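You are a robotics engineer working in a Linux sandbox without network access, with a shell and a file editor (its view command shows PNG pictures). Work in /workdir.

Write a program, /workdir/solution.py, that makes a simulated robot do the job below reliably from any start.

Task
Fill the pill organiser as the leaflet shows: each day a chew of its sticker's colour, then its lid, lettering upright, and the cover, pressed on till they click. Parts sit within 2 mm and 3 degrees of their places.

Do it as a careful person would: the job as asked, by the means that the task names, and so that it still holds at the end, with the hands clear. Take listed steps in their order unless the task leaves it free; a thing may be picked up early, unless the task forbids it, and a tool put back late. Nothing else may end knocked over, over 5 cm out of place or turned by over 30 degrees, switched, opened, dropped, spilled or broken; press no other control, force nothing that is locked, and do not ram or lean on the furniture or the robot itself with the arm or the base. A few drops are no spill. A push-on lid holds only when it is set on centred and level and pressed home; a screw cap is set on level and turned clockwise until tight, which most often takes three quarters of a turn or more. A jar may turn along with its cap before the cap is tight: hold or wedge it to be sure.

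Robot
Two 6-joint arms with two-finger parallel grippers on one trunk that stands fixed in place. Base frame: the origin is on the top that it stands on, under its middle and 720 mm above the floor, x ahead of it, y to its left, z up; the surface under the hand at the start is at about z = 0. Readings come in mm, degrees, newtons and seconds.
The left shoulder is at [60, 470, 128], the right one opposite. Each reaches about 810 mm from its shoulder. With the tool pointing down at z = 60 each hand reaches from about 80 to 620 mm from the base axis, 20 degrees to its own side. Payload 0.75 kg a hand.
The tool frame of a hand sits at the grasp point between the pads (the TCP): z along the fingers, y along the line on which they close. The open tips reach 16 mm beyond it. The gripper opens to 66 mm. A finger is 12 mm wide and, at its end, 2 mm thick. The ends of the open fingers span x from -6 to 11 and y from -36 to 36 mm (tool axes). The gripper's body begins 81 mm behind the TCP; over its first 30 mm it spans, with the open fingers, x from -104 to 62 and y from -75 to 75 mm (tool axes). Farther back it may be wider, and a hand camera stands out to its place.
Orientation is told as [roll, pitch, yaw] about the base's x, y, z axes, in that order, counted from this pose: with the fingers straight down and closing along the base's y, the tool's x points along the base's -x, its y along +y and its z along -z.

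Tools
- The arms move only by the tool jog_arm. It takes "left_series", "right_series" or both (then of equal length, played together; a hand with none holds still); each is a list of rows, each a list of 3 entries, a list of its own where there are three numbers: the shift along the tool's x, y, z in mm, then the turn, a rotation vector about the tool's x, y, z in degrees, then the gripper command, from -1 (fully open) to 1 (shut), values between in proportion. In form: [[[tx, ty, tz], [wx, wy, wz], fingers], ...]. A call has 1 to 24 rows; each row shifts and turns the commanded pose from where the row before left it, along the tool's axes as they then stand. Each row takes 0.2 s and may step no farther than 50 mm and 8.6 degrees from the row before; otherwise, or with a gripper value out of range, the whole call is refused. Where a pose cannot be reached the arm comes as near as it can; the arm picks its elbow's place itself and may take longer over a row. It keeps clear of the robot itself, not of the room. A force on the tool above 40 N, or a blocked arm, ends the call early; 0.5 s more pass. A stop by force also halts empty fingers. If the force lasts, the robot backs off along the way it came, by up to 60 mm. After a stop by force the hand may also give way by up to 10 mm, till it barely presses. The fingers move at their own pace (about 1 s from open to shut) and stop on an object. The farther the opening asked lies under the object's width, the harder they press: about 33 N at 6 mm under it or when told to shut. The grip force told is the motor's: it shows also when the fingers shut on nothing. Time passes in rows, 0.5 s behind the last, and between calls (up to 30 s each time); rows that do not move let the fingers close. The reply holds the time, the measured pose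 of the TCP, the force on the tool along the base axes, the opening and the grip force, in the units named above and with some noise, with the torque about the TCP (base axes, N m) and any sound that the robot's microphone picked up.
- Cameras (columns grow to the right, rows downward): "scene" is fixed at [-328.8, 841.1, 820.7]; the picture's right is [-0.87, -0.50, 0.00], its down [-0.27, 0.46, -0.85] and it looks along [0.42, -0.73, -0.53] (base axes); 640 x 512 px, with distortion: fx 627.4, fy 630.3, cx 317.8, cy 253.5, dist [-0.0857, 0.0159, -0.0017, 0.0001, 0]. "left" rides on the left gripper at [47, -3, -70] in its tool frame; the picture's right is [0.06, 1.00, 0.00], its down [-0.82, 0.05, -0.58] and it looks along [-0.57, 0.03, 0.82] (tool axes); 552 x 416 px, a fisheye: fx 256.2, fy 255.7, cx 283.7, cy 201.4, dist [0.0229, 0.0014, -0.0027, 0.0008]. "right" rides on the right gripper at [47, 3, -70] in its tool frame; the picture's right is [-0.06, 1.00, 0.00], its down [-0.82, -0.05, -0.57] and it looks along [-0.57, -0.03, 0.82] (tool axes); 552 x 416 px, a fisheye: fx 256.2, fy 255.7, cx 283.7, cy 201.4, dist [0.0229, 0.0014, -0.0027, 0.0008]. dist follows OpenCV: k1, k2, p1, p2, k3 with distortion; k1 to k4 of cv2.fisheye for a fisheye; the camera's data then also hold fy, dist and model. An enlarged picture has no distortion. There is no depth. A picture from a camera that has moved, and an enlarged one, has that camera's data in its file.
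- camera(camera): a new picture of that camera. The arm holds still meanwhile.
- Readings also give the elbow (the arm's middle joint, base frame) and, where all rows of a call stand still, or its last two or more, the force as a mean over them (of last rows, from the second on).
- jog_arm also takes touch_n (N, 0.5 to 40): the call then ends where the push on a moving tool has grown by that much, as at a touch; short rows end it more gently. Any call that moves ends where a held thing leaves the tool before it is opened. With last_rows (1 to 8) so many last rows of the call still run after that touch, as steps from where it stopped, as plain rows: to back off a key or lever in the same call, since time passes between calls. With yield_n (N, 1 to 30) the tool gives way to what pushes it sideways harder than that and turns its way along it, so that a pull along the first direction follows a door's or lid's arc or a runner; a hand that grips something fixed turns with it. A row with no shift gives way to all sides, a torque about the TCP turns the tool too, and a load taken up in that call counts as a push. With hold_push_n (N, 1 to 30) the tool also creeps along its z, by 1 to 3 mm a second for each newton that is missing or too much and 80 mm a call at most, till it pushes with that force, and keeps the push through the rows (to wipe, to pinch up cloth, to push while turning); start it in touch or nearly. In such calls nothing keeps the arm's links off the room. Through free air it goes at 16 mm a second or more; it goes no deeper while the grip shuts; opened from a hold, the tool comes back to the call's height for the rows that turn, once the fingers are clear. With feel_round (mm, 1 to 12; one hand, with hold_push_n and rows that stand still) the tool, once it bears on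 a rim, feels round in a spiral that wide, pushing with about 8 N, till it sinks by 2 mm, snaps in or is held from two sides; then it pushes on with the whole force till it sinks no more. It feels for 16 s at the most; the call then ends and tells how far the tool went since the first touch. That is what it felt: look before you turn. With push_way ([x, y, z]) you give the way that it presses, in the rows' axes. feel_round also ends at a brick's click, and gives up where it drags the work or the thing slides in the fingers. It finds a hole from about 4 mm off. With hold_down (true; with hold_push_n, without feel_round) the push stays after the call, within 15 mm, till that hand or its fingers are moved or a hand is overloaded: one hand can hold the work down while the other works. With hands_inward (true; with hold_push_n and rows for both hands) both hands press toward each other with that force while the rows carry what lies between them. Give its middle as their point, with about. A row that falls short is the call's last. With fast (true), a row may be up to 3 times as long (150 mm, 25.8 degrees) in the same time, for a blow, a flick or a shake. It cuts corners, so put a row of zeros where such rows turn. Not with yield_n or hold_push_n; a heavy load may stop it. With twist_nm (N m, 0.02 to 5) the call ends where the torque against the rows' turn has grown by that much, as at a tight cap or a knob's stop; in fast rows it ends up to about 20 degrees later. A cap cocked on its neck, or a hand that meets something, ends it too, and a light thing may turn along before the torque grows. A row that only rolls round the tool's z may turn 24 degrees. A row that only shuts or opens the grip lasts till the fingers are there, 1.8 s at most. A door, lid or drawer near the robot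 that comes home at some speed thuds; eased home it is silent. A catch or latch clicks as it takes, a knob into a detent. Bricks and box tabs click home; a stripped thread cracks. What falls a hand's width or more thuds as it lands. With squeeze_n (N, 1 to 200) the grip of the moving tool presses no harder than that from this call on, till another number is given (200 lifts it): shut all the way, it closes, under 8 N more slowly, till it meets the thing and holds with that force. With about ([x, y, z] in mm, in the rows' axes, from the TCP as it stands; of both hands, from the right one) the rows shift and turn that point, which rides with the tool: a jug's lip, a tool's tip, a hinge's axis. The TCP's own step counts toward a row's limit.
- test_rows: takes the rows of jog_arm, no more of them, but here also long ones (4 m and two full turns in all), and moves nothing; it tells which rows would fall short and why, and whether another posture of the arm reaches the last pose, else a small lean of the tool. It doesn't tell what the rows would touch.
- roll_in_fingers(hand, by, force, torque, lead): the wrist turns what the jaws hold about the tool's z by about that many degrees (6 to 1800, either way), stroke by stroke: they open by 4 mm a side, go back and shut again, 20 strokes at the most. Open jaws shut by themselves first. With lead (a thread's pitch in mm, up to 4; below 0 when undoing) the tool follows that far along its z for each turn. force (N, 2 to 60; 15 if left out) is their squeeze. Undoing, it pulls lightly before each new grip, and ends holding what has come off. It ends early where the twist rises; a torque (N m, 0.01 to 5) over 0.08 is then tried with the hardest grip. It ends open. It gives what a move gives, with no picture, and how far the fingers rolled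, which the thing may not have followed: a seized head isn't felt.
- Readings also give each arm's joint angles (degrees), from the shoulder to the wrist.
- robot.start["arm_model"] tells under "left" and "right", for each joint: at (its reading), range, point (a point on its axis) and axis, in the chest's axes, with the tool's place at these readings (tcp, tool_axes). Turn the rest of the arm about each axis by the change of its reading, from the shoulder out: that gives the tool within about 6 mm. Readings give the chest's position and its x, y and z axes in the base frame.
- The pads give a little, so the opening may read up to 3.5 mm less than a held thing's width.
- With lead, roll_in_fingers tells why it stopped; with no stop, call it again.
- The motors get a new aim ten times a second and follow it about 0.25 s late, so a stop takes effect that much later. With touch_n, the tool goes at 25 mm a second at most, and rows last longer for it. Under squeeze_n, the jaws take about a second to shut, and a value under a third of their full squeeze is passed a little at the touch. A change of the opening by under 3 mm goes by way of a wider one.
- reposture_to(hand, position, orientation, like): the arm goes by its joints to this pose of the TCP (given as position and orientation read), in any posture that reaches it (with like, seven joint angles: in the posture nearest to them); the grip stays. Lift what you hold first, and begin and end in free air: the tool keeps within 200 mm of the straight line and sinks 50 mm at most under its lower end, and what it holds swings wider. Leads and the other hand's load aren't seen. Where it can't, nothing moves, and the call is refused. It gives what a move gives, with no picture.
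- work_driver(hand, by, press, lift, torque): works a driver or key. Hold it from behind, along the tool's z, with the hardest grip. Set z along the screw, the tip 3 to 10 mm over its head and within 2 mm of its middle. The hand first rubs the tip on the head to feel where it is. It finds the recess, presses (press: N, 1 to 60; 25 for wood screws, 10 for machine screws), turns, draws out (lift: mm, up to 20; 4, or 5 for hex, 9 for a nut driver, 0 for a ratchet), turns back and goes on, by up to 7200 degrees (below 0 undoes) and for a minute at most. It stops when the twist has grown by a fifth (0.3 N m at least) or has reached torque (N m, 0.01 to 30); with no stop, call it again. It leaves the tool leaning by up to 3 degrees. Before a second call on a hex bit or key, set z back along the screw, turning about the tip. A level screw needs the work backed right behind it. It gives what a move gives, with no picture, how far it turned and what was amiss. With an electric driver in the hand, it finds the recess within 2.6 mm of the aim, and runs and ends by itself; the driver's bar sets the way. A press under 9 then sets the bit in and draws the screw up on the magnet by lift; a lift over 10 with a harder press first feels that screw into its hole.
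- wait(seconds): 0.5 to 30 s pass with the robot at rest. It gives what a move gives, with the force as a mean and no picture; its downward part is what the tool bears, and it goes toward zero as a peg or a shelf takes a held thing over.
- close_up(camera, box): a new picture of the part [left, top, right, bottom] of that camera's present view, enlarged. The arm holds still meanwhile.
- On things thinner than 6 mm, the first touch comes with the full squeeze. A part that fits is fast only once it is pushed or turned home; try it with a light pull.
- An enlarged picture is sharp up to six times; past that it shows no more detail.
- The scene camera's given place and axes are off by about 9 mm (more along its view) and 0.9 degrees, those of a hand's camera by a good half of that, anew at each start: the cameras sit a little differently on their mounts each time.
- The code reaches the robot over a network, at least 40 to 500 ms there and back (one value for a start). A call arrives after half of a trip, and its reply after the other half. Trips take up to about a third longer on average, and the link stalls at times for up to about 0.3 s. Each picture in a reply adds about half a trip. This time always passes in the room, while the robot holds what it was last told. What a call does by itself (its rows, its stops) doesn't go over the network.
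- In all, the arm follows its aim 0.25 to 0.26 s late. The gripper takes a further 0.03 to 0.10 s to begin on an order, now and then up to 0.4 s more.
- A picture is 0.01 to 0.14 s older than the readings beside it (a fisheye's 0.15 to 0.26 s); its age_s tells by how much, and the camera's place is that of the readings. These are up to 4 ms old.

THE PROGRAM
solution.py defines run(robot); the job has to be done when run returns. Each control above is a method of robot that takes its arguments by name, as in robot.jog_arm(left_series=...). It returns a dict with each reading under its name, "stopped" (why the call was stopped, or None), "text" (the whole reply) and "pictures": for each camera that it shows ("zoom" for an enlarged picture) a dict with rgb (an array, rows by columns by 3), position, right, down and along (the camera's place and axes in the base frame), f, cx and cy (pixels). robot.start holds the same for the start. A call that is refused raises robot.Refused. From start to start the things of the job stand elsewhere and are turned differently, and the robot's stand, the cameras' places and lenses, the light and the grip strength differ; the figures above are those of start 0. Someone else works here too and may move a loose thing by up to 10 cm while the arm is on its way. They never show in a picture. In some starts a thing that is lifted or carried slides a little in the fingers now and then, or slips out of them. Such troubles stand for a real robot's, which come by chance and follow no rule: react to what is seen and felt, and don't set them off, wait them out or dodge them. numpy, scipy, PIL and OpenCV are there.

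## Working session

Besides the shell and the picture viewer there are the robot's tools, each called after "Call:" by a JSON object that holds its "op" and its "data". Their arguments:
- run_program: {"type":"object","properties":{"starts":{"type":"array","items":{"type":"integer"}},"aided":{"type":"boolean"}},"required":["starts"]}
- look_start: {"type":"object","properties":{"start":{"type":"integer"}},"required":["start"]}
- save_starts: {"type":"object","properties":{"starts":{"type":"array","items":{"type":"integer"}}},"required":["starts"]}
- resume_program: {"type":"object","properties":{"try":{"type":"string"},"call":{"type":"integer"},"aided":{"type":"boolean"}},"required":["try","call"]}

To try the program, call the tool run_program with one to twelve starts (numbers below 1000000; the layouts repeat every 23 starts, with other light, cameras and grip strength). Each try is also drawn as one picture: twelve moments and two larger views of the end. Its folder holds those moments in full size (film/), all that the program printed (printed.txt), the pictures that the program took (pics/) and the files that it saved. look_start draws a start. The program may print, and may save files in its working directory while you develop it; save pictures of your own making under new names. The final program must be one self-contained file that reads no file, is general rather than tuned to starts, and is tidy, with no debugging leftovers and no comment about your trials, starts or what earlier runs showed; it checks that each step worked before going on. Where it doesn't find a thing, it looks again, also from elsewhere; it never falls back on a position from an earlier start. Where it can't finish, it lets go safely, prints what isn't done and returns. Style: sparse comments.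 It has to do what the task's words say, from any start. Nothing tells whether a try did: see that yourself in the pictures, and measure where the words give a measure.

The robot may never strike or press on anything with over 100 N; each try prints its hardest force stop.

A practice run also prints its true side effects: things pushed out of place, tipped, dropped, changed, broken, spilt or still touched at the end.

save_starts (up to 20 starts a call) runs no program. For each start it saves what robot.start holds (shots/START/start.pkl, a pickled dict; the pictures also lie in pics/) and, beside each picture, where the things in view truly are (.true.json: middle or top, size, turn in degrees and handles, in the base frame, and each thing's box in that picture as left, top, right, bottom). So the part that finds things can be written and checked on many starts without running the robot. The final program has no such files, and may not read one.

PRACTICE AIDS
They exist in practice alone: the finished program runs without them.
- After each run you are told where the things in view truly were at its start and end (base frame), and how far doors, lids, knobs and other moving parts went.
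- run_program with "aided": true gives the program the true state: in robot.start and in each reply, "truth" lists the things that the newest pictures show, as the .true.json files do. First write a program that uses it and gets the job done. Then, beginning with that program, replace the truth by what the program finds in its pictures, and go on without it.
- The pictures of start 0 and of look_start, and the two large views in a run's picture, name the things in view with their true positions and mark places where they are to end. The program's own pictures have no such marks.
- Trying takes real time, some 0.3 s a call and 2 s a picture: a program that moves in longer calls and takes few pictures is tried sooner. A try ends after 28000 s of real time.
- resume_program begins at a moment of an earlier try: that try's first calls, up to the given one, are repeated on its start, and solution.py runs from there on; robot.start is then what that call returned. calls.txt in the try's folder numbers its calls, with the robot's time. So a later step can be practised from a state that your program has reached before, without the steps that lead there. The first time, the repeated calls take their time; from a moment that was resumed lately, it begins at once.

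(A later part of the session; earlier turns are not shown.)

Call:
{"op": "run_program", "data": {"starts": [34,35,37,38,39,40,41,42]}}

```text
start 34: the program ran to its end; ended at 833 s after 561 calls; force stops 0; side effects: none; picture: runs/032_start34/film.png
truly, at the start (base frame, mm): calcium chew middle [258.0, 93.0, 7.0], turned 9.0 degrees; iron chew middle [201.0, -30.0, 7.0], turned 97.0 degrees; calcium chew middle [367.0, 202.0, 7.0], turned 170.0 degrees; zinc chew middle [117.0, 107.0, 7.0], turned 48.0 degrees; iron chew middle [168.0, 13.0, 7.0], turned 94.0 degrees; calcium chew middle [293.0, -299.0, 7.0], turned 138.0 degrees; zinc chew middle [315.0, 166.0, 7.0], turned -65.0 degrees; monday lid middle [201.0, -543.0, 8.0], turned -46.0 degrees; tuesday lid middle [280.0, -413.0, 8.0], turned 104.0 degrees; wednesday lid middle [388.0, -285.0, 8.0], turned 121.0 degrees; thursday lid middle [383.0, -553.0, 8.0], turned -120.0 degrees; friday lid middle [207.0, -243.0, 8.0], turned -91.0 degrees; saturday lid middle [154.0, -301.0, 8.0], turned 179.0 degrees; sunday lid middle [356.0, -352.0, 8.0], turned -95.0 degrees; organiser cover middle [420.0, -60.0, 13.0], turned -97.0 degrees; pill organiser middle [318.0, -90.0, 20.0], turned -90.0 degrees
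truly, at the end (base frame, mm): calcium chew middle [330.0, 18.0, 16.0], turned -180.0 degrees; zinc chew middle [330.0, -196.0, 16.0], turned -89.0 degrees; monday lid middle [331.0, 18.0, 37.0], turned -90.0 degrees; tuesday lid middle [331.0, -18.0, 37.0], turned -90.0 degrees; wednesday lid middle [331.0, -54.0, 37.0], turned -90.0 degrees; thursday lid middle [331.0, -90.0, 37.0], turned -90.0 degrees; friday lid middle [331.0, -126.0, 37.0], turned -90.0 degrees; saturday lid middle [331.0, -162.0, 37.0], turned -90.0 degrees; sunday lid middle [331.0, -198.0, 37.0], turned -90.0 degrees; organiser cover middle [331.0, -90.0, 35.0], turned -90.0 degrees; price ticket middle [230.0, 392.0, 29.0], turned -90.0 degrees; lane divider middle [377.0, 407.0, 30.0], turned -90.0 degrees; lane divider middle [377.0, 443.0, 30.0], turned -90.0 degrees; lane divider middle [377.0, 371.0, 30.0], turned -90.0 degrees; ticket holder middle [230.0, 392.0, 8.0], turned -90.0 degrees; divider holder middle [377.0, 425.0, 10.0], turned -90.0 degrees
[561] The organiser is filled and closed.
i0:0.6/0.3 c0:0.4/0.2 i1:1.4/0.5 i1:0.6/0.1 c1:0.4/0.1 i2:0.8/0.3 c2:0.8/0.2 i3:1.0/0.0 c3:1.2/0.1 i4:0.6/0.4 c4:0.3/0.2 i5:0.4/0.1 c5:0.4/0.4 i6:0.8/0.8 c6:1.0/0.9 left 0 calls 562 clock 832.8 real 1331 MB 482

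start 35: the program ran to its end; ended at 962 s after 638 calls; force stops 0; side effects: none; picture: runs/032_start35/film.png
truly, at the start (base frame, mm): calcium chew middle [485.0, -35.0, 7.0], turned -35.0 degrees; iron chew middle [231.0, -191.0, 7.0], turned -112.0 degrees; calcium chew middle [479.0, 150.0, 7.0], turned 156.0 degrees; zinc chew middle [259.0, 152.0, 7.0], turned 116.0 degrees; iron chew middle [392.0, 125.0, 7.0], turned 86.0 degrees; calcium chew middle [186.0, 159.0, 7.0], turned -52.0 degrees; zinc chew middle [178.0, -117.0, 7.0], turned -145.0 degrees; monday lid middle [354.0, -439.0, 8.0], turned 15.0 degrees; tuesday lid middle [193.0, -461.0, 8.0], turned -69.0 degrees; wednesday lid middle [48.0, -275.0, 8.0], turned -40.0 degrees; thursday lid middle [195.0, -369.0, 8.0], turned 37.0 degrees; friday lid middle [411.0, -392.0, 8.0], turned -1.0 degrees; saturday lid middle [395.0, -305.0, 8.0], turned -14.0 degrees; sunday lid middle [164.0, -258.0, 8.0], turned -28.0 degrees; organiser cover middle [424.0, -82.0, 13.0], turned -90.0 degrees; pill organiser middle [318.0, -90.0, 20.0], turned -90.0 degrees
truly, at the end (base frame, mm): calcium chew middle [330.0, -55.0, 16.0], turned 178.0 degrees; zinc chew middle [330.0, -198.0, 16.0], turned -90.0 degrees; iron chew middle [329.0, -17.0, 16.0], turned -90.0 degrees; calcium chew middle [331.0, 17.0, 16.0], turned 91.0 degrees; monday lid middle [330.0, 17.0, 37.0], turned -90.0 degrees; tuesday lid middle [330.0, -19.0, 37.0], turned -90.0 degrees; wednesday lid middle [330.0, -55.0, 37.0], turned -90.0 degrees; thursday lid middle [330.0, -91.0, 37.0], turned -90.0 degrees; friday lid middle [330.0, -127.0, 37.0], turned -90.0 degrees; saturday lid middle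 [330.0, -163.0, 37.0], turned -90.0 degrees; sunday lid middle [330.0, -199.0, 37.0], turned -90.0 degrees; organiser cover middle [330.0, -91.0, 35.0], turned 90.0 degrees; lane divider middle [377.0, 407.0, 30.0], turned -90.0 degrees; price ticket middle [230.0, 392.0, 29.0], turned -90.0 degrees; lane divider middle [377.0, 371.0, 30.0], turned -90.0 degrees; price ticket middle [230.0, 480.0, 29.0], turned -90.0 degrees
[263] Trying again: the right arm does not reach
[638] The organiser is filled and closed.
i0:0.4/0.1 c0:0.1/0.1 i1:0.6/0.6 c1:0.9/0.0 i2:0.4/1.9 c2:0.4/2.3 i3:0.5/0.0 c3:0.8/0.2 i4:1.8/0.6 i4:0.2/0.1 c4:0.2/0.4 i5:0.4/0.0 c5:0.6/0.1 i6:0.6/0.3 c6:0.4/0.2 left 0 calls 639 clock 962.1 real 1506 MB 486

start 37: the program ran to its end; ended at 968 s after 641 calls; force stops 0; side effects: none; picture: runs/032_start37/film.png
truly, at the start (base frame, mm): calcium chew middle [374.0, 93.0, 7.0], turned -83.0 degrees; iron chew middle [220.0, 188.0, 7.0], turned -90.0 degrees; calcium chew middle [246.0, 90.0, 7.0], turned -160.0 degrees; zinc chew middle [440.0, 136.0, 7.0], turned -86.0 degrees; iron chew middle [458.0, 180.0, 7.0], turned -137.0 degrees; calcium chew middle [213.0, 42.0, 7.0], turned -63.0 degrees; zinc chew middle [277.0, 143.0, 7.0], turned -152.0 degrees; monday lid middle [314.0, -462.0, 8.0], turned 123.0 degrees; tuesday lid middle [230.0, -322.0, 8.0], turned -176.0 degrees; wednesday lid middle [437.0, -299.0, 8.0], turned -175.0 degrees; thursday lid middle [161.0, -358.0, 8.0], turned -139.0 degrees; friday lid middle [214.0, -109.0, 8.0], turned 79.0 degrees; saturday lid middle [158.0, -254.0, 8.0], turned 47.0 degrees; sunday lid middle [441.0, -393.0, 8.0], turned 159.0 degrees; organiser cover middle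 [453.0, -86.0, 13.0], turned -101.0 degrees; pill organiser middle [318.0, -90.0, 20.0], turned -90.0 degrees
truly, at the end (base frame, mm): calcium chew middle [330.0, 17.0, 16.0], turned -90.0 degrees; zinc chew middle [330.0, -198.0, 16.0], turned 90.0 degrees; monday lid middle [329.0, 17.0, 37.0], turned -90.0 degrees; tuesday lid middle [329.0, -19.0, 37.0], turned -90.0 degrees; wednesday lid middle [329.0, -55.0, 37.0], turned -90.0 degrees; thursday lid middle [329.0, -91.0, 37.0], turned -90.0 degrees; friday lid middle [329.0, -127.0, 37.0], turned -90.0 degrees; saturday lid middle [329.0, -163.0, 37.0], turned -90.0 degrees; sunday lid middle [329.0, -199.0, 37.0], turned -90.0 degrees; organiser cover middle [329.0, -91.0, 35.0], turned 90.0 degrees; price ticket middle [230.0, 392.0, 29.0], turned -90.0 degrees; lane divider middle [377.0, 443.0, 30.0], turned -90.0 degrees; lane divider middle [377.0, 407.0, 30.0], turned -90.0 degrees; lane divider middle [377.0, 479.0, 30.0], turned -90.0 degrees; lane divider middle [377.0, 371.0, 30.0], turned -90.0 degrees; ticket holder middle [230.0, 392.0, 8.0], turned -90.0 degrees
[641] The organiser is filled and closed.
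i0:0.4/0.3 c0:0.7/0.1 i1:0.5/0.6 c1:0.4/0.1 i2:0.5/0.1 c2:0.3/0.1 i3:0.5/0.4 c3:0.8/0.2 i4:3.0/0.1 c4:3.3/0.4 i4:3.1/0.3 i4:0.7/0.2 c4:0.5/0.2 i5:0.2/0.7 c5:0.3/0.8 i6:0.2/0.0 c6:0.4/0.2 left 0 calls 642 clock 968.3 real 1575 MB 470

start 38: the program ran to its end; ended at 895 s after 604 calls; force stops 0; side effects: none; picture: runs/032_start38/film.png
truly, at the start (base frame, mm): calcium chew middle [210.0, 70.0, 7.0], turned 98.0 degrees; iron chew middle [416.0, 275.0, 7.0], turned -81.0 degrees; calcium chew middle [203.0, -16.0, 7.0], turned 20.0 degrees; zinc chew middle [493.0, 254.0, 7.0], turned -47.0 degrees; iron chew middle [510.0, 98.0, 7.0], turned -39.0 degrees; calcium chew middle [107.0, 36.0, 7.0], turned -180.0 degrees; zinc chew middle [187.0, 167.0, 7.0], turned -11.0 degrees; monday lid middle [253.0, -267.0, 8.0], turned -61.0 degrees; tuesday lid middle [219.0, -166.0, 8.0], turned 153.0 degrees; wednesday lid middle [475.0, -327.0, 8.0], turned -104.0 degrees; thursday lid middle [137.0, -227.0, 8.0], turned 80.0 degrees; friday lid middle [353.0, -350.0, 8.0], turned 32.0 degrees; saturday lid middle [163.0, -95.0, 8.0], turned 99.0 degrees; sunday lid middle [175.0, -361.0, 8.0], turned -52.0 degrees; organiser cover middle [447.0, -123.0, 13.0], turned -89.0 degrees; pill organiser middle [318.0, -40.0, 20.0], turned -90.0 degrees
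truly, at the end (base frame, mm): zinc chew middle [331.0, -146.0, 16.0], turned -179.0 degrees; monday lid middle [330.0, 69.0, 37.0], turned -90.0 degrees; tuesday lid middle [330.0, 33.0, 37.0], turned -90.0 degrees; wednesday lid middle [330.0, -3.0, 37.0], turned -90.0 degrees; thursday lid middle [330.0, -39.0, 37.0], turned -90.0 degrees; friday lid middle [330.0, -75.0, 37.0], turned -90.0 degrees; saturday lid middle [330.0, -111.0, 37.0], turned -90.0 degrees; sunday lid middle [330.0, -147.0, 37.0], turned -90.0 degrees; organiser cover middle [330.0, -39.0, 35.0], turned 90.0 degrees; price ticket middle [230.0, 442.0, 29.0], turned -90.0 degrees; lane divider middle [377.0, 421.0, 30.0], turned -90.0 degrees; lane divider middle [377.0, 457.0, 30.0], turned -90.0 degrees; price ticket middle [230.0, 354.0, 29.0], turned -90.0 degrees; lane divider middle [377.0, 493.0, 30.0], turned -90.0 degrees; ticket holder middle [230.0, 442.0, 8.0], turned -90.0 degrees; price ticket middle [230.0, 530.0, 29.0], turned -90.0 degrees
[604] Not done: Tuesday's lid clicked, but was not seen in its place
i0:0.8/0.1 c0:0.9/0.3 i1:0.7/0.5 c1:0.9/0.1 i2:0.7/0.2 c2:0.5/0.7 i3:0.8/0.4 c3:0.7/0.6 i4:0.3/0.3 c4:0.5/0.4 i5:0.9/0.3 c5:0.8/1.3 i6:0.5/0.2 c6:0.8/0.6 left 0 calls 605 clock 894.5 real 1488 MB 482

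start 39: the program ran to its end; ended at 951 s after 560 calls; force stops 0; side effects: none; picture: runs/032_start39/film.png
truly, at the start (base frame, mm): calcium chew middle [313.0, 199.0, 7.0], turned 11.0 degrees; iron chew middle [448.0, 203.0, 7.0], turned -137.0 degrees; calcium chew middle [142.0, -15.0, 7.0], turned 142.0 degrees; zinc chew middle [191.0, -94.0, 7.0], turned -161.0 degrees; iron chew middle [409.0, 195.0, 7.0], turned -164.0 degrees; calcium chew middle [401.0, 297.0, 7.0], turned 150.0 degrees; zinc chew middle [250.0, 215.0, 7.0], turned 93.0 degrees; monday lid middle [527.0, -459.0, 8.0], turned -126.0 degrees; tuesday lid middle [211.0, -146.0, 8.0], turned 105.0 degrees; wednesday lid middle [372.0, -352.0, 8.0], turned 72.0 degrees; thursday lid middle [249.0, -376.0, 8.0], turned -48.0 degrees; friday lid middle [197.0, -549.0, 8.0], turned 10.0 degrees; saturday lid middle [335.0, -447.0, 8.0], turned -120.0 degrees; sunday lid middle [135.0, -298.0, 8.0], turned -51.0 degrees; organiser cover middle [423.0, -24.0, 13.0], turned 92.0 degrees; pill organiser middle [318.0, -90.0, 20.0], turned -90.0 degrees
truly, at the end (base frame, mm): zinc chew middle [331.0, -197.0, 16.0], turned -90.0 degrees; monday lid middle [330.0, 18.0, 37.0], turned -90.0 degrees; tuesday lid middle [330.0, -18.0, 37.0], turned -90.0 degrees; wednesday lid middle [330.0, -54.0, 37.0], turned -90.0 degrees; thursday lid middle [330.0, -90.0, 37.0], turned -90.0 degrees; friday lid middle [330.0, -126.0, 37.0], turned -90.0 degrees; saturday lid middle [330.0, -162.0, 37.0], turned -89.0 degrees; sunday lid middle [330.0, -198.0, 37.0], turned -90.0 degrees; organiser cover middle [330.0, -90.0, 35.0], turned 90.0 degrees; lane divider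 middle [377.0, 407.0, 30.0], turned -90.0 degrees; price ticket middle [230.0, 392.0, 29.0], turned -90.0 degrees; lane divider middle [377.0, 371.0, 30.0], turned -90.0 degrees; ticket holder middle [230.0, 392.0, 8.0], turned -90.0 degrees; divider holder middle [377.0, 425.0, 10.0], turned -90.0 degrees; price ticket middle [230.0, 304.0, 29.0], turned -90.0 degrees; pill organiser middle [318.0, -90.0, 20.0], turned -90.0 degrees
[560] The organiser is filled and closed.
i0:0.4/0.4 c0:0.1/0.3 i1:0.4/0.2 c1:0.7/0.0 i2:0.2/0.7 c2:0.4/0.4 i3:0.3/0.1 c3:0.3/0.0 i4:0.6/0.6 c4:0.7/0.1 i5:0.9/0.6 c5:0.8/0.3 i6:1.0/0.1 c6:1.3/0.2 left 0 calls 561 clock 950.9 real 1533 MB 514

start 40: the program ran to its end; ended at 933 s after 542 calls; force stops 0; side effects: none; picture: runs/032_start40/film.png
truly, at the start (base frame, mm): calcium chew middle [274.0, 104.0, 7.0], turned -148.0 degrees; iron chew middle [154.0, -72.0, 7.0], turned 106.0 degrees; calcium chew middle [222.0, 14.0, 7.0], turned 14.0 degrees; zinc chew middle [446.0, 189.0, 7.0], turned -19.0 degrees; iron chew middle [284.0, 241.0, 7.0], turned -144.0 degrees; calcium chew middle [413.0, 124.0, 7.0], turned 158.0 degrees; zinc chew middle [498.0, 190.0, 7.0], turned -165.0 degrees; monday lid middle [445.0, -285.0, 8.0], turned -96.0 degrees; tuesday lid middle [290.0, -455.0, 8.0], turned -66.0 degrees; wednesday lid middle [147.0, -304.0, 8.0], turned 178.0 degrees; thursday lid middle [125.0, -168.0, 8.0], turned -95.0 degrees; friday lid middle [222.0, -47.0, 8.0], turned -14.0 degrees; saturday lid middle [497.0, -357.0, 8.0], turned 48.0 degrees; sunday lid middle [517.0, -461.0, 8.0], turned -67.0 degrees; organiser cover middle [442.0, -49.0, 13.0], turned -108.0 degrees; pill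 organiser middle [318.0, -90.0, 20.0], turned -90.0 degrees
truly, at the end (base frame, mm): iron chew middle [330.0, -18.0, 16.0], turned 0.0 degrees; calcium chew middle [330.0, 19.0, 16.0], turned -180.0 degrees; zinc chew middle [331.0, -197.0, 16.0], turned -90.0 degrees; monday lid middle [330.0, 19.0, 37.0], turned -90.0 degrees; tuesday lid middle [330.0, -17.0, 37.0], turned -90.0 degrees; wednesday lid middle [330.0, -53.0, 37.0], turned -90.0 degrees; thursday lid middle [330.0, -89.0, 37.0], turned -90.0 degrees; friday lid middle [330.0, -125.0, 37.0], turned -90.0 degrees; saturday lid middle [331.0, -161.0, 37.0], turned -90.0 degrees; sunday lid middle [331.0, -197.0, 37.0], turned -90.0 degrees; organiser cover middle [330.0, -89.0, 35.0], turned 90.0 degrees; lane divider middle [377.0, 407.0, 30.0], turned -90.0 degrees; lane divider middle [377.0, 443.0, 30.0], turned -90.0 degrees; lane divider middle [377.0, 371.0, 30.0], turned -90.0 degrees; lane divider middle [377.0, 479.0, 30.0], turned -90.0 degrees; ticket holder middle [230.0, 392.0, 8.0], turned -90.0 degrees
[542] The organiser is filled and closed.
i0:0.2/0.5 c0:0.1/0.6 i1:0.7/0.3 c1:0.9/0.6 i2:0.4/0.5 c2:0.7/0.1 i3:0.2/0.7 c3:0.1/0.2 i4:0.7/0.1 c4:0.9/0.1 i5:1.1/0.2 c5:0.9/0.1 i6:0.4/0.0 c6:0.5/0.1 left 0 calls 543 clock 932.9 real 1408 MB 493

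start 41: the program ran to its end; ended at 899 s after 557 calls; force stops 0; side effects: none; picture: runs/032_start41/film.png
truly, at the start (base frame, mm): calcium chew middle [358.0, 72.0, 7.0], turned 85.0 degrees; iron chew middle [402.0, 58.0, 7.0], turned 17.0 degrees; calcium chew middle [159.0, 32.0, 7.0], turned 27.0 degrees; zinc chew middle [98.0, 133.0, 7.0], turned -126.0 degrees; iron chew middle [370.0, 111.0, 7.0], turned 126.0 degrees; calcium chew middle [206.0, 159.0, 7.0], turned -174.0 degrees; zinc chew middle [252.0, 244.0, 7.0], turned -102.0 degrees; monday lid middle [280.0, -474.0, 8.0], turned 102.0 degrees; tuesday lid middle [316.0, -543.0, 8.0], turned -92.0 degrees; wednesday lid middle [336.0, -339.0, 8.0], turned 83.0 degrees; thursday lid middle [442.0, -324.0, 8.0], turned -169.0 degrees; friday lid middle [109.0, -207.0, 8.0], turned -118.0 degrees; saturday lid middle [435.0, -433.0, 8.0], turned 131.0 degrees; sunday lid middle [187.0, -417.0, 8.0], turned 21.0 degrees; organiser cover middle [379.0, -120.0, 13.0], turned -89.0 degrees; pill organiser middle [268.0, -140.0, 20.0], turned -90.0 degrees
truly, at the end (base frame, mm): zinc chew middle [279.0, -249.0, 16.0], turned 180.0 degrees; monday lid middle [280.0, -33.0, 37.0], turned -90.0 degrees; tuesday lid middle [280.0, -69.0, 37.0], turned -90.0 degrees; wednesday lid middle [280.0, -105.0, 37.0], turned -90.0 degrees; thursday lid middle [280.0, -141.0, 37.0], turned -90.0 degrees; friday lid middle [280.0, -177.0, 37.0], turned -90.0 degrees; saturday lid middle [280.0, -213.0, 37.0], turned -90.0 degrees; sunday lid middle [280.0, -249.0, 37.0], turned -90.0 degrees; organiser cover middle [280.0, -141.0, 35.0], turned 90.0 degrees; lane divider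 middle [327.0, 429.0, 30.0], turned -90.0 degrees; lane divider middle [327.0, 393.0, 30.0], turned -90.0 degrees; lane divider middle [327.0, 357.0, 30.0], turned -90.0 degrees; lane divider middle [327.0, 321.0, 30.0], turned -90.0 degrees; divider holder middle [327.0, 375.0, 10.0], turned -90.0 degrees; price ticket middle [180.0, 430.0, 29.0], turned -90.0 degrees; price ticket middle [180.0, 342.0, 29.0], turned -90.0 degrees
[557] The organiser is filled and closed.
i0:0.8/0.9 c0:1.1/0.7 i1:0.6/0.1 c1:0.5/0.1 i2:1.1/0.3 c2:0.9/0.1 i3:0.3/0.4 c3:0.6/0.2 i4:0.4/0.1 c4:0.4/0.3 i5:0.8/0.1 c5:1.0/0.4 i6:0.4/0.3 c6:0.1/0.1 left 0 calls 558 clock 898.6 real 1442 MB 506

start 42: the program ran to its end; ended at 853 s after 523 calls; force stops 0; side effects: none; picture: runs/032_start42/film.png
truly, at the start (base frame, mm): calcium chew middle [200.0, -63.0, 7.0], turned 62.0 degrees; iron chew middle [333.0, 108.0, 7.0], turned 8.0 degrees; calcium chew middle [296.0, 187.0, 7.0], turned 42.0 degrees; zinc chew middle [132.0, 33.0, 7.0], turned -12.0 degrees; iron chew middle [213.0, 127.0, 7.0], turned 174.0 degrees; calcium chew middle [238.0, 174.0, 7.0], turned -47.0 degrees; zinc chew middle [242.0, 80.0, 7.0], turned 114.0 degrees; monday lid middle [509.0, -396.0, 8.0], turned -32.0 degrees; tuesday lid middle [450.0, -523.0, 8.0], turned 0.0 degrees; wednesday lid middle [186.0, -192.0, 8.0], turned 173.0 degrees; thursday lid middle [304.0, -331.0, 8.0], turned -81.0 degrees; friday lid middle [454.0, -312.0, 8.0], turned 90.0 degrees; saturday lid middle [268.0, -425.0, 8.0], turned 117.0 degrees; sunday lid middle [360.0, -440.0, 8.0], turned 161.0 degrees; organiser cover middle [425.0, -129.0, 13.0], turned -97.0 degrees; pill organiser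 middle [318.0, -90.0, 20.0], turned -90.0 degrees
truly, at the end (base frame, mm): calcium chew middle [329.0, 18.0, 16.0], turned -180.0 degrees; calcium chew middle [329.0, -161.0, 16.0], turned 180.0 degrees; zinc chew middle [330.0, -197.0, 16.0], turned 90.0 degrees; monday lid middle [329.0, 18.0, 37.0], turned -90.0 degrees; tuesday lid middle [329.0, -18.0, 37.0], turned -90.0 degrees; wednesday lid middle [329.0, -54.0, 37.0], turned -90.0 degrees; thursday lid middle [329.0, -90.0, 37.0], turned -90.0 degrees; friday lid middle [330.0, -126.0, 37.0], turned -90.0 degrees; saturday lid middle [330.0, -162.0, 37.0], turned -90.0 degrees; sunday lid middle [330.0, -198.0, 37.0], turned -90.0 degrees; organiser cover middle [329.0, -90.0, 35.0], turned 90.0 degrees; price ticket middle [230.0, 392.0, 29.0], turned -90.0 degrees; lane divider middle [377.0, 443.0, 30.0], turned -90.0 degrees; lane divider middle [377.0, 407.0, 30.0], turned -90.0 degrees; lane divider middle [377.0, 479.0, 30.0], turned -90.0 degrees; lane divider middle [377.0, 371.0, 30.0], turned -90.0 degrees
[523] The organiser is filled and closed.
i0:1.0/0.5 c0:0.8/0.0 i1:0.9/0.1 c1:0.8/0.5 i2:0.8/0.2 c2:0.6/0.4 i3:0.3/0.7 c3:0.3/0.6 i4:0.3/0.2 c4:0.7/0.5 i5:0.9/0.2 c5:0.7/0.3 i6:0.7/0.5 c6:1.0/0.1 left 0 calls 524 clock 852.7 real 1408 MB 499
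```

```bash
cd /workdir && grep -n -E "lid 1|Tuesday" runs/032_start38/trace.txt | cut -c1-220; awk '/PLAN Tuesday lid/{f=1} f{print} /PLAN Wednesday/{if(f) exit}' runs/032_start38/trace.txt | cut -c1-200 | tail -40; echo; grep -n -E "^\[(24[0-9]|25[0-9]|26[0-9]|27[0-9])\]" runs/032_start35/trace.txt | cut -c1-220
```

```text
23:[49] SURVEY [317.4 -41.    0.    0.    0.   -0.4] ['pink', 'brown', 'pink', 'green', 'brown', 'pink', 'green'] [('pink chew', 209, 69, 1.13), ('Monday lid', 251, -266, 0.4), ('Friday lid', 349, -350, 0.41), ('pink che
329:[383]   measure Monday lid 1.00 215 [-0.  -0.5  0.5 -0.   0.   0.3]
334:[389]   measure Monday lid 1.00 180 [-0.1 -0.1  0.3  0.2  0.1 -0.1]
342:[402]   measure Monday lid 1.00 210 [-0.5 -0.1  0.5  0.2  0.1 -0. ]
344:[402] PLAN Tuesday lid right (np.False_, -8) [ 217.5 -168.4  153.4] -> [330.5  29.9  29.  -90.5]
345:[407]   measure Tuesday lid 0.97 183 [ 0.1 -0.5  0.4 -0.1 -0.4 -0.8]
346:[409]   measure Tuesday lid 0.91 182 [ 0.1  0.4  0.1 -0.  -0.2  0. ]
350:[413]   grip Tuesday lid 47.0 [-0.2  0.   0.4 -0.  -0.1 -0. ]
351:[415]   measure Tuesday lid 0.88 152 [-0.1 -0.1  0.1 -0.   0.  -0.1]
356:[422] DONE lid 1
359:[426]   measure Tuesday lid 0.66 123 [-3.9 -0.3  0.1  0.2 -0.   0.1]
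360:[426] SEEN Tuesday lid 1 [-3.9 -0.3  0.   0.   0.   0.1] 
362:[428]   measure Tuesday lid 0.76 135 [-3.7 -0.2  0.1  0.1 -0.   0.1]
363:[428] SEEN Tuesday lid 1 [-3.7 -0.2  0.   0.   0.   0.1] 
417:[506]   measure Saturday lid 1.00 213 [-0.3  0.2 -0.  -0.   0.1 -0. ]
476:[604] PRINT Not done: Tuesday's lid clicked, but was not seen in its place
[402] PLAN Tuesday lid right (np.False_, -8) [ 217.5 -168.4  153.4] -> [330.5  29.9  29.  -90.5]
[407]   measure Tuesday lid 0.97 183 [ 0.1 -0.5  0.4 -0.1 -0.4 -0.8]
[409]   measure Tuesday lid 0.91 182 [ 0.1  0.4  0.1 -0.  -0.2  0. ]
[410]   settle 0.59
[412]   settle 0.34
[413]   fingers 0.0 gap 47.0 moved [-0.  -0.1  0.1 -0.   0.   0. ] elbow 119
[413]   grip Tuesday lid 47.0 [-0.2  0.   0.4 -0.  -0.1 -0. ]
[415]   measure Tuesday lid 0.88 152 [-0.1 -0.1  0.1 -0.   0.  -0.1]
[415]   org True 0.64 217 [-0.3  0.1 -0.3  0.  -0.3 -0.1]
[415]   on seat [ 0.6 -2.1 11.1 -0.4 -0.4  0. ]
[420]   settle 0.19
[422]   EVENT snap stopped in row 3 (right hand): it sank and bears again, or is held from two sides; the commanded pose is now the measured one
[422] DONE lid 1
[423]   fingers 61.0 gap 61.0 moved [ 0.2 -0.3 -0.1  0.   0.1 -0. ] elbow 55
[426]   org True 0.72 248 [-0.3  0.1 -0.5  0.1 -0.2 -0.1]
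[426]   measure Tuesday lid 0.66 123 [-3.9 -0.3  0.1  0.2 -0.   0.1]
[426] SEEN Tuesday lid 1 [-3.9 -0.3  0.   0.   0.   0.1] 
[428]   org True 0.79 269 [-0.3  0.1 -0.6  0.2 -0.3 -0.1]
[428]   measure Tuesday lid 0.76 135 [-3.7 -0.2  0.1  0.1 -0.   0.1]
[428] SEEN Tuesday lid 1 [-3.7 -0.2  0.   0.   0.   0.1] 
[428] PLAN Wednesday lid right (np.False_, 0) [ 473.6 -329.2 -104. ] -> [330.2  -6.1  29.  -90.5]

215:[243]   settle 0.55
216:[244]   settle 0.85
217:[245]   letter 0.97 [-0.   0.   0.   0.8 -0.  -0.4]
218:[245]   org True 0.77 370 [-0.  -0.1  0.2  0.3 -0.4 -0.2]
219:[245]   on seat [-0.7  0.6 -0.2  0.1 -1.1 -0.5]
220:[245]   to_floor -0.2 0.998
221:[246]   fingers 20.6 gap 20.4 moved [-0.  0.  0.  0. -0. -0.] elbow 95
222:[247]   org True 0.78 400 [ 0.  -0.2  0.2  0.5 -0.3 -0.3]
223:[247]   letter 0.97 [-1.5  0.8 -0.3  0.2  0.2 -0.6]
224:[247]   to_floor -0.3 0.994
225:[247]   seen brown chew 4 [-1.7  0.8  0.   0.   0.  -0.6] 
226:[248]   fingers 0.0 gap 17.4 moved [ 0.7  0.5 -0.  -0.1  0.1  0. ] elbow 96
227:[248]   grip brown chew 17.4 [-0.6  0.   0.5  0.  -0.1  0. ]
228:[251]   settle 0.65
229:[252]   settle 0.42
230:[253]   letter 0.98 [-0.2  0.2  0.   0.9  0.6  0.1]
231:[253]   org True 0.77 365 [-0.1 -0.1  0.2  0.3 -0.5 -0.2]
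232:[253]   on seat [-0.1  0.3  0.2  0.6  0.5 -0. ]
233:[254]   fingers 20.6 gap 20.4 moved [-0.3  0.1 -0.2 -0.1 -0.1 -0. ] elbow 95
234:[255]   org True 0.78 399 [ 0.  -0.2  0.3  0.5 -0.3 -0.3]
235:[255]   letter 0.98 [ 0.3  0.1 -0.1  0.1  0.2 -0.1]
236:[255]   to_floor -0.1 0.993
237:[255]   seen brown chew 4 [ 0.2  0.1  0.   0.   0.  -0.1] 
238:[257]   org True 0.94 463 [-0.1 -0.  -0.1  0.2 -0.3 -0.1]
239:[257]   letter 0.99 [ 0.1  0.2 -0.4  0.   0.8  0.4]
240:[257]   to_floor -0.4 0.99
241:[257] SEEN brown chew 4 [-0.1  0.2  0.   0.   0.   0.4] 
242:[257] DONE chew 4
243:[257] PLAN pink chew right (np.False_, 8) [ 483.3  -39.9 -123.7] -> [ 326.6 -163.8    9.    89.6]
244:[263]   measure pink chew 0.86 109 [ 0.9 -0.3 -1.  -0.3 -0.1 -0.3]
245:[263] PRINT Trying again: the right arm does not reach
246:[265] PLAN pink chew right (np.False_, -15) [481.7 -38.4  54.2] -> [180. -20.   0.   0.]
247:[271]   measure pink chew 0.98 122 [ 0.5  0.1  0.3  0.3 -0.  -0. ]
248:[273]   measure pink chew 0.81 100 [-1.4 -0.   1.5 -0.2  0.   0. ]
249:[277]   settle 1.34
```

View /workdir/runs/032_start38/film.png

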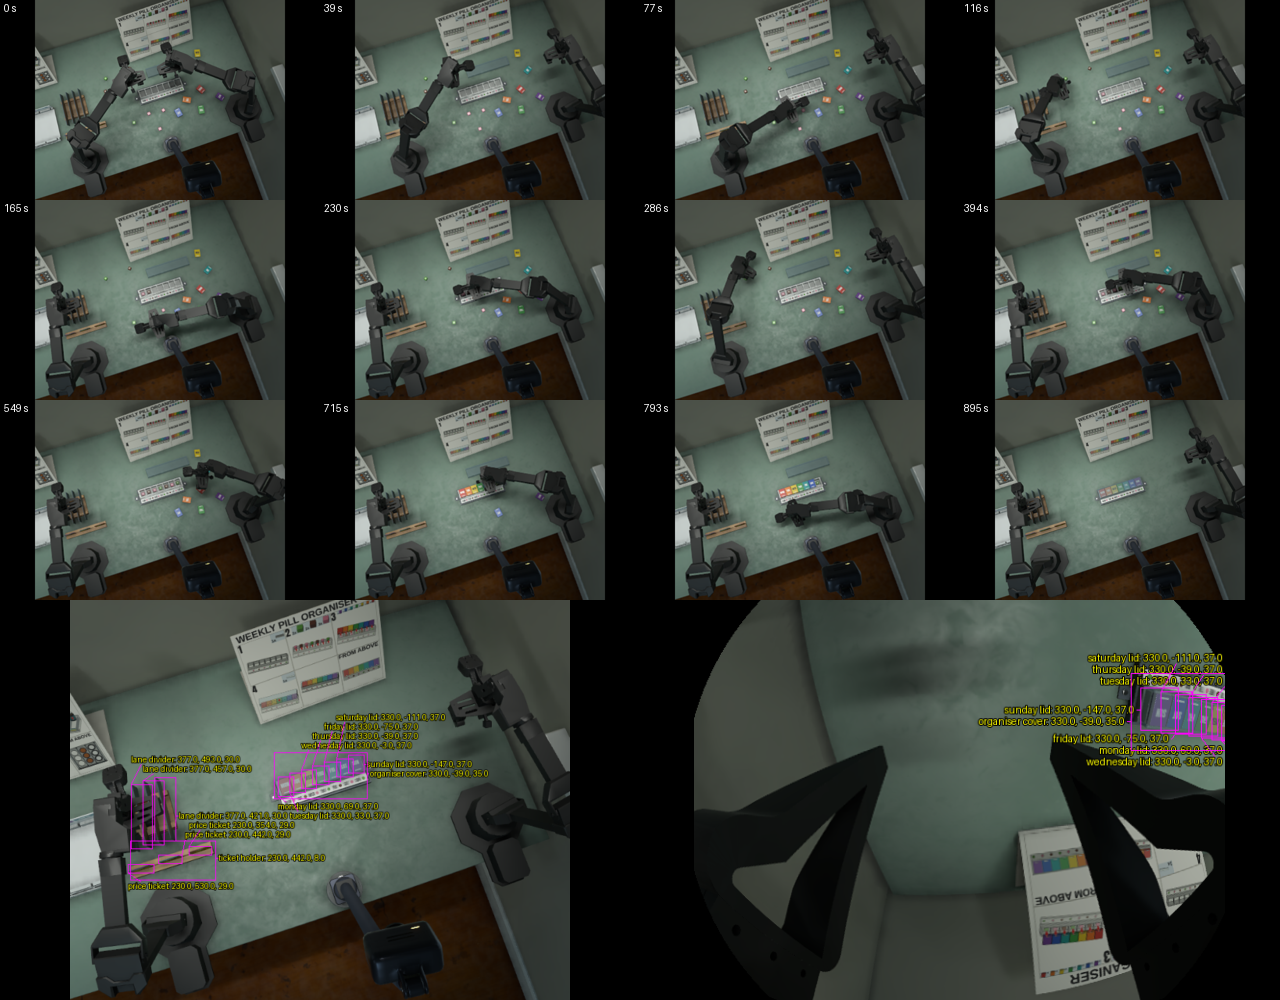

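```bash
cd /workdir && python3 tmp/ov.py 032_start38 402,426,428,409, ; cat tmp/ov.py; cat src/20_shapes.py
```

```text
import sys,glob,cv2,numpy as np
import os; os.path.exists('/workdir/tmp/a.png') and os.remove('/workdir/tmp/a.png')
exec(open('/workdir/tmp/lib.py').read())
d=f'/workdir/runs/{sys.argv[1]}'; fs=sorted(glob.glob(d+'/o*.jpg')); num=lambda f:int(f[-8:-4])
if ',' in sys.argv[2]: fs=[f for f in fs if num(f) in [int(x) for x in sys.argv[2].split(',') if x]]
else: fs=[f for f in fs if num(f)>=int(sys.argv[2])][:int(sys.argv[3]) if len(sys.argv)>3 else 8]
mont([cv2.imread(f)[...,::-1] for f in fs],'/workdir/tmp/a.png',4 if len(fs)>6 else 3,420 if len(fs)>6 else 500)
# ---------------------------------------------------------------- shapes
# An edge point is a row of: place (3), tangent (3), outward normal (3), sign of the outward step
# in brightness, weight, channel. A solid is six planes (outward normal, distance).

BRIGHT, TINT = 0, 1
TIP = np.array([4.2, 0.0, 16.0])
CELL_X, PITCH, FLOOR, RIM, SHOULDER = 12.0, 36.0, 9.0, 35.0, 23.0
CHEW_TOP, PLUG, LID_TOP, COVER_TOP = 14.0, 6.0, 15.0, 25.0
BAR = (9.1, -20.7, -17.6, 15.4)


def cell_y(day):
    return (3 - day) * PITCH


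def sticker(day):
    return np.array([-29.6, cell_y(day) - 11.5, 17.0])


def block(x0, x1, y0, y1, z0, z1):
    return np.c_[np.vstack([np.eye(3), -np.eye(3)]), [x1, y1, z1, -x0, -y0, -z0]][None]


def carried(T, solids, grow=0.0):
    normal = solids[..., :3] @ T[:3, :3].T
    return np.concatenate([normal, (solids[..., 3] + normal @ T[:3, 3] + grow)[..., None]], -1)


def hidden(points, eye, solids):
    found = np.zeros(len(points), bool)
    for solid in solids:
        way, room = (eye - points) @ solid[:, :3].T, solid[:, 3] - points @ solid[:, :3].T
        at = room / np.where(np.abs(way) < 1e-9, 1e-9, way)
        found |= np.where(way >= -1e-9, at, 1).min(1).clip(None, 1) > np.where(way < -1e-9, at, 0).max(1).clip(0)
    return found


def clearance(points, solids):
    """How far each point is outside the solids and above the table."""
    gaps = points[..., 2]
    for solid in solids:
        gaps = np.minimum(gaps, (points @ solid[:, :3].T - solid[:, 3]).max(-1))
    return gaps


def vertices(blocks, inset=0.0):
    return np.array([point for sides in blocks[..., 3] - inset for point in itertools.product(*zip(sides[:3], -sides[3:]))])


def line(a, b, out, gap, trim=1.5):
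    a, b = np.array(a, float), np.array(b, float)
    length = np.linalg.norm(b - a)
    along = (b - a) / length
    at = np.linspace(trim, length - trim, max(2, int(length / gap)))
    return np.c_[a + at[:, None] * along, np.tile(np.r_[along, out], (len(at), 1))]


def frame(x0, x1, y0, y1, z, gap, trim=1.5):
    return np.vstack([line((x0, y0, z), (x1, y0, z), (0, -1, 0), gap, trim),
                      line((x1, y0, z), (x1, y1, z), (1, 0, 0), gap, trim),
                      line((x0, y1, z), (x1, y1, z), (0, 1, 0), gap, trim),
                      line((x0, y0, z), (x0, y1, z), (-1, 0, 0), gap, trim)])


def tagged(edges, sign, weight=1.0, channel=BRIGHT):
    return np.c_[edges, np.tile([sign, weight, channel], (len(edges), 1))]


def facing_away(edges, eye):
    return edges[((eye - edges[:, :3]) * edges[:, 6:9]).sum(1) < 0]


def outline(half, z0, z1, radius, eye, gap):
    """The silhouette of a box with rounded edges, as seen from the eye."""
    core = np.r_[half, (z1 - z0) / 2] - radius
    middle = np.array([0, 0, (z0 + z1) / 2])
    found = [np.zeros((0, 9))]
    for k, a, b in itertools.product(range(3), (1, -1), (1, -1)):
        along, one, two = np.eye(3)[k], a * np.eye(3)[k - 1], b * np.eye(3)[k - 2]
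        corner = middle + (one + two) * core
        view = eye - corner
        view -= along * (view @ along)
        side, sine = unit(np.cross(along, view)), radius / np.linalg.norm(view)
        for way in (side, -side):
            out = way * np.sqrt(1 - sine ** 2) + unit(view) * sine
            if out @ one >= 0 and out @ two >= 0:
                at = corner + radius * out
                found.append(line(at - along * core, at + along * core, out, gap, 0.5))
    return np.vstack(found)


def finger_edges(gap):
    found = []
    for side in (1, -1):
        mirror, y = np.array([1, side, 1]), gap / 2 - 0.1
        for start, way, length, out in (((9.2, y + 1.7, 16), (0.2, 0.444, -1), 38, (1, 0, 0)),
                                        ((9.2, y, 16), (-1, 0, 0), 10, (0, -1, 0)),
                                        ((-0.8, y, 16), (-0.358, 0.1, -1), 48, (0, -1, 0))):
            a = np.array(start) * mirror
            found.append(line(a, a + length * np.array(way) * mirror, np.array(out) * mirror, 1.5))
    return tagged(np.vstack(found), 1)


def finger_solids(gap):
    y = gap / 2
    planes = np.array([(1, 0, 0.2, 12.4), (-1, 0, 0.358, 6.5), (0, 1, 0.444, y + 8.8),
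                       (0, -1, -0.1, -y - 1.6), (0, 0, 1, 16), (0, 0, -1, 40)])
    planes /= np.linalg.norm(planes[:, :3], axis=1)[:, None]
    one = np.vstack([planes[None], block(-28, 29, y + 5, y + 26, -85, -34)])
    return np.vstack([one, one * [1, -1, 1, 1]])


TIERS = ((-47, 47, 139, 15), (-16, 40, 132, SHOULDER), (-12, 36, 128, RIM))
ORGANISER = np.vstack([block(x0, x1, -y, y, 0, top) for x0, x1, y, top in TIERS])
# The same with its cells hollow.
WALLS = np.vstack([block(*plan, 0, top) for x0, x1, y, top in TIERS
                   for plan in ((x0, -8, -y, y), (32, x1, -y, y), (x0, x1, 124, y), (x0, x1, -y, -124))]
                  + [block(-8, 32, y - 2, y + 2, 0, RIM) for y in cell_y(np.arange(6) + 0.5)]
                  + [block(-8, 32, -124, 124, 0, FLOOR)])


def hand_points(opening):
    fingers = [(x, side * (opening / 2 + out), 16 - up) for side in (1, -1) for up in (0, 6, 11, 15, 28, 48)
               for x in (-0.8 - 0.358 * up, 4.2, 9.2 + 0.2 * up) for out in (0, 1.7 + 0.444 * up)]
    body = list(itertools.product((-104, -50, 10, 62), (-75, -25, 25, 75), (-81, -120)))
    return np.array(fingers + body + [(70, -20, -55), (70, 20, -55)])


def in_sight(edges, eye):
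    return edges[~hidden(edges[:, :3], eye, carried(np.eye(4), ORGANISER, -0.1))]


def strip_edges(eye):
    angle = np.arange(20) * np.pi / 10
    ring, strip = np.c_[np.cos(angle), np.sin(angle), 0 * angle], frame(-40, -16, -132, 132, 16, 3)
    found = [tagged(np.c_[sticker(day) + 4.72 * ring, np.cross([0, 0, 1], ring), ring], 1) for day in range(7)]
    return in_sight(np.vstack(found + [tagged(facing_away(strip[strip[:, 6] < 1], eye), -1, 0.5)]), eye)


def organiser_edges(eye):
    gap, shoulder = np.clip(eye[2] / 110, 1.2, 2.5), frame(-16, 40, -132, 132, SHOULDER, 3)
    found = [tagged(frame(-8, 32, cell_y(day) - 16, cell_y(day) + 16, RIM, gap), 1) for day in range(7)]
    found += [tagged(frame(-12, 36, -128, 128, RIM, gap), -1, 0.4),
              tagged(facing_away(shoulder[shoulder[:, 6] > -1], eye), -1, 0.5),
              tagged(facing_away(frame(-47, 47, -139, 139, 15, 4), eye), 1, 0.2)]
    return np.vstack([strip_edges(eye), in_sight(np.vstack(found), eye)])


def chew_edges(eye):
    rim = outline((9.07, 9.07), 0, CHEW_TOP, 2.0, eye, 0.6)
    edges = tagged(rim, -1, 1, TINT)
    edges[edges[:, 2] < 2, 10] = 0.4
    return edges


def lid_edges(eye):
    cap = outline((17, 24), PLUG, LID_TOP, 1.2, eye, 1.0)
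    near = frame(-16.4, 16.4, -23.4, 23.4, LID_TOP - 0.2, 1.0, 2.5)
    near = near[((eye - near[:, :3]) * near[:, 6:9]).sum(1) > 0]
    bar = frame(-BAR[0], BAR[0], BAR[1], BAR[2], BAR[3], 0.8, 0.6)
    return np.vstack([tagged(cap[cap[:, 2] > PLUG + 1.3], -1, 1, TINT), tagged(near, -1, 0.15), tagged(bar, 1, 0.8, TINT)])


def cover_edges(eye):
    edges = tagged(outline((132, 28), 0, COVER_TOP, 0.5, eye, 1.5), -1, 1, TINT)
    edges[edges[:, 2] < 2, 10] = 0.4
    return edges


def corners(half, top, margin=0.0):
    return np.array(list(itertools.product((-1, 1), (-1, 1), (0, 1)))) * [half[0] + margin, half[1] + margin, top]


def patch(x, y, z, count=9):
    return np.array(list(itertools.product(np.linspace(*x, count), np.linspace(*y, count), [z])))


class Kind:
    """A sort of part, standing on z = 0 of its frame. To seat it, the fingers close along its y."""

    def __init__(self, name, half, top, solid, edges, turns, hues, rest, depth, squeeze, lean):
        self.name, self.half, self.top, self.solid, self.edges = name, np.array(half), top, solid, edges
        self.turns, self.hues, self.rest, self.pivot = turns, hues, rest, np.array([0, 0, top - 2])
        self.depth, self.squeeze, self.lean = depth, squeeze, lean
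        self.middle, self.size = vertices(solid[:1]).mean(0), np.ptp(vertices(solid[:1]), axis=0)

    def alike(self, place):
        return [place @ flat(0, 0, 0, 2 * np.pi * k / self.turns) for k in range(self.turns)]

    def seat(self, day):
        return flat(CELL_X, cell_y(day), self.rest, -np.pi / 2)


CHEW = Kind("chew", (9, 9), CHEW_TOP, block(-9, 9, -9, 9, 0, CHEW_TOP), chew_edges, turns=4,
            hues={"pink": 340, "brown": 17, "green": 103},
            rest=FLOOR, depth=3.6, squeeze=5, lean=(0, 8))
LID = Kind("lid", (17, 24), LID_TOP,
           np.vstack([block(-17, 17, -24, 24, PLUG, LID_TOP), block(-15.6, 15.6, -19.6, 19.6, 0, PLUG)]),
           lid_edges, turns=1, hues=dict(zip(DAYS, (2, 25, 51, 126, 181, 222, 273))),
           rest=RIM - PLUG, depth=6.8, squeeze=25, lean=(-15, 22))
COVER = Kind("cover", (132, 28), COVER_TOP, block(-132, 132, -28, 28, 0, COVER_TOP), cover_edges, turns=2, hues={},
             rest=SHOULDER, depth=12, squeeze=30, lean=(-30, 30))
```

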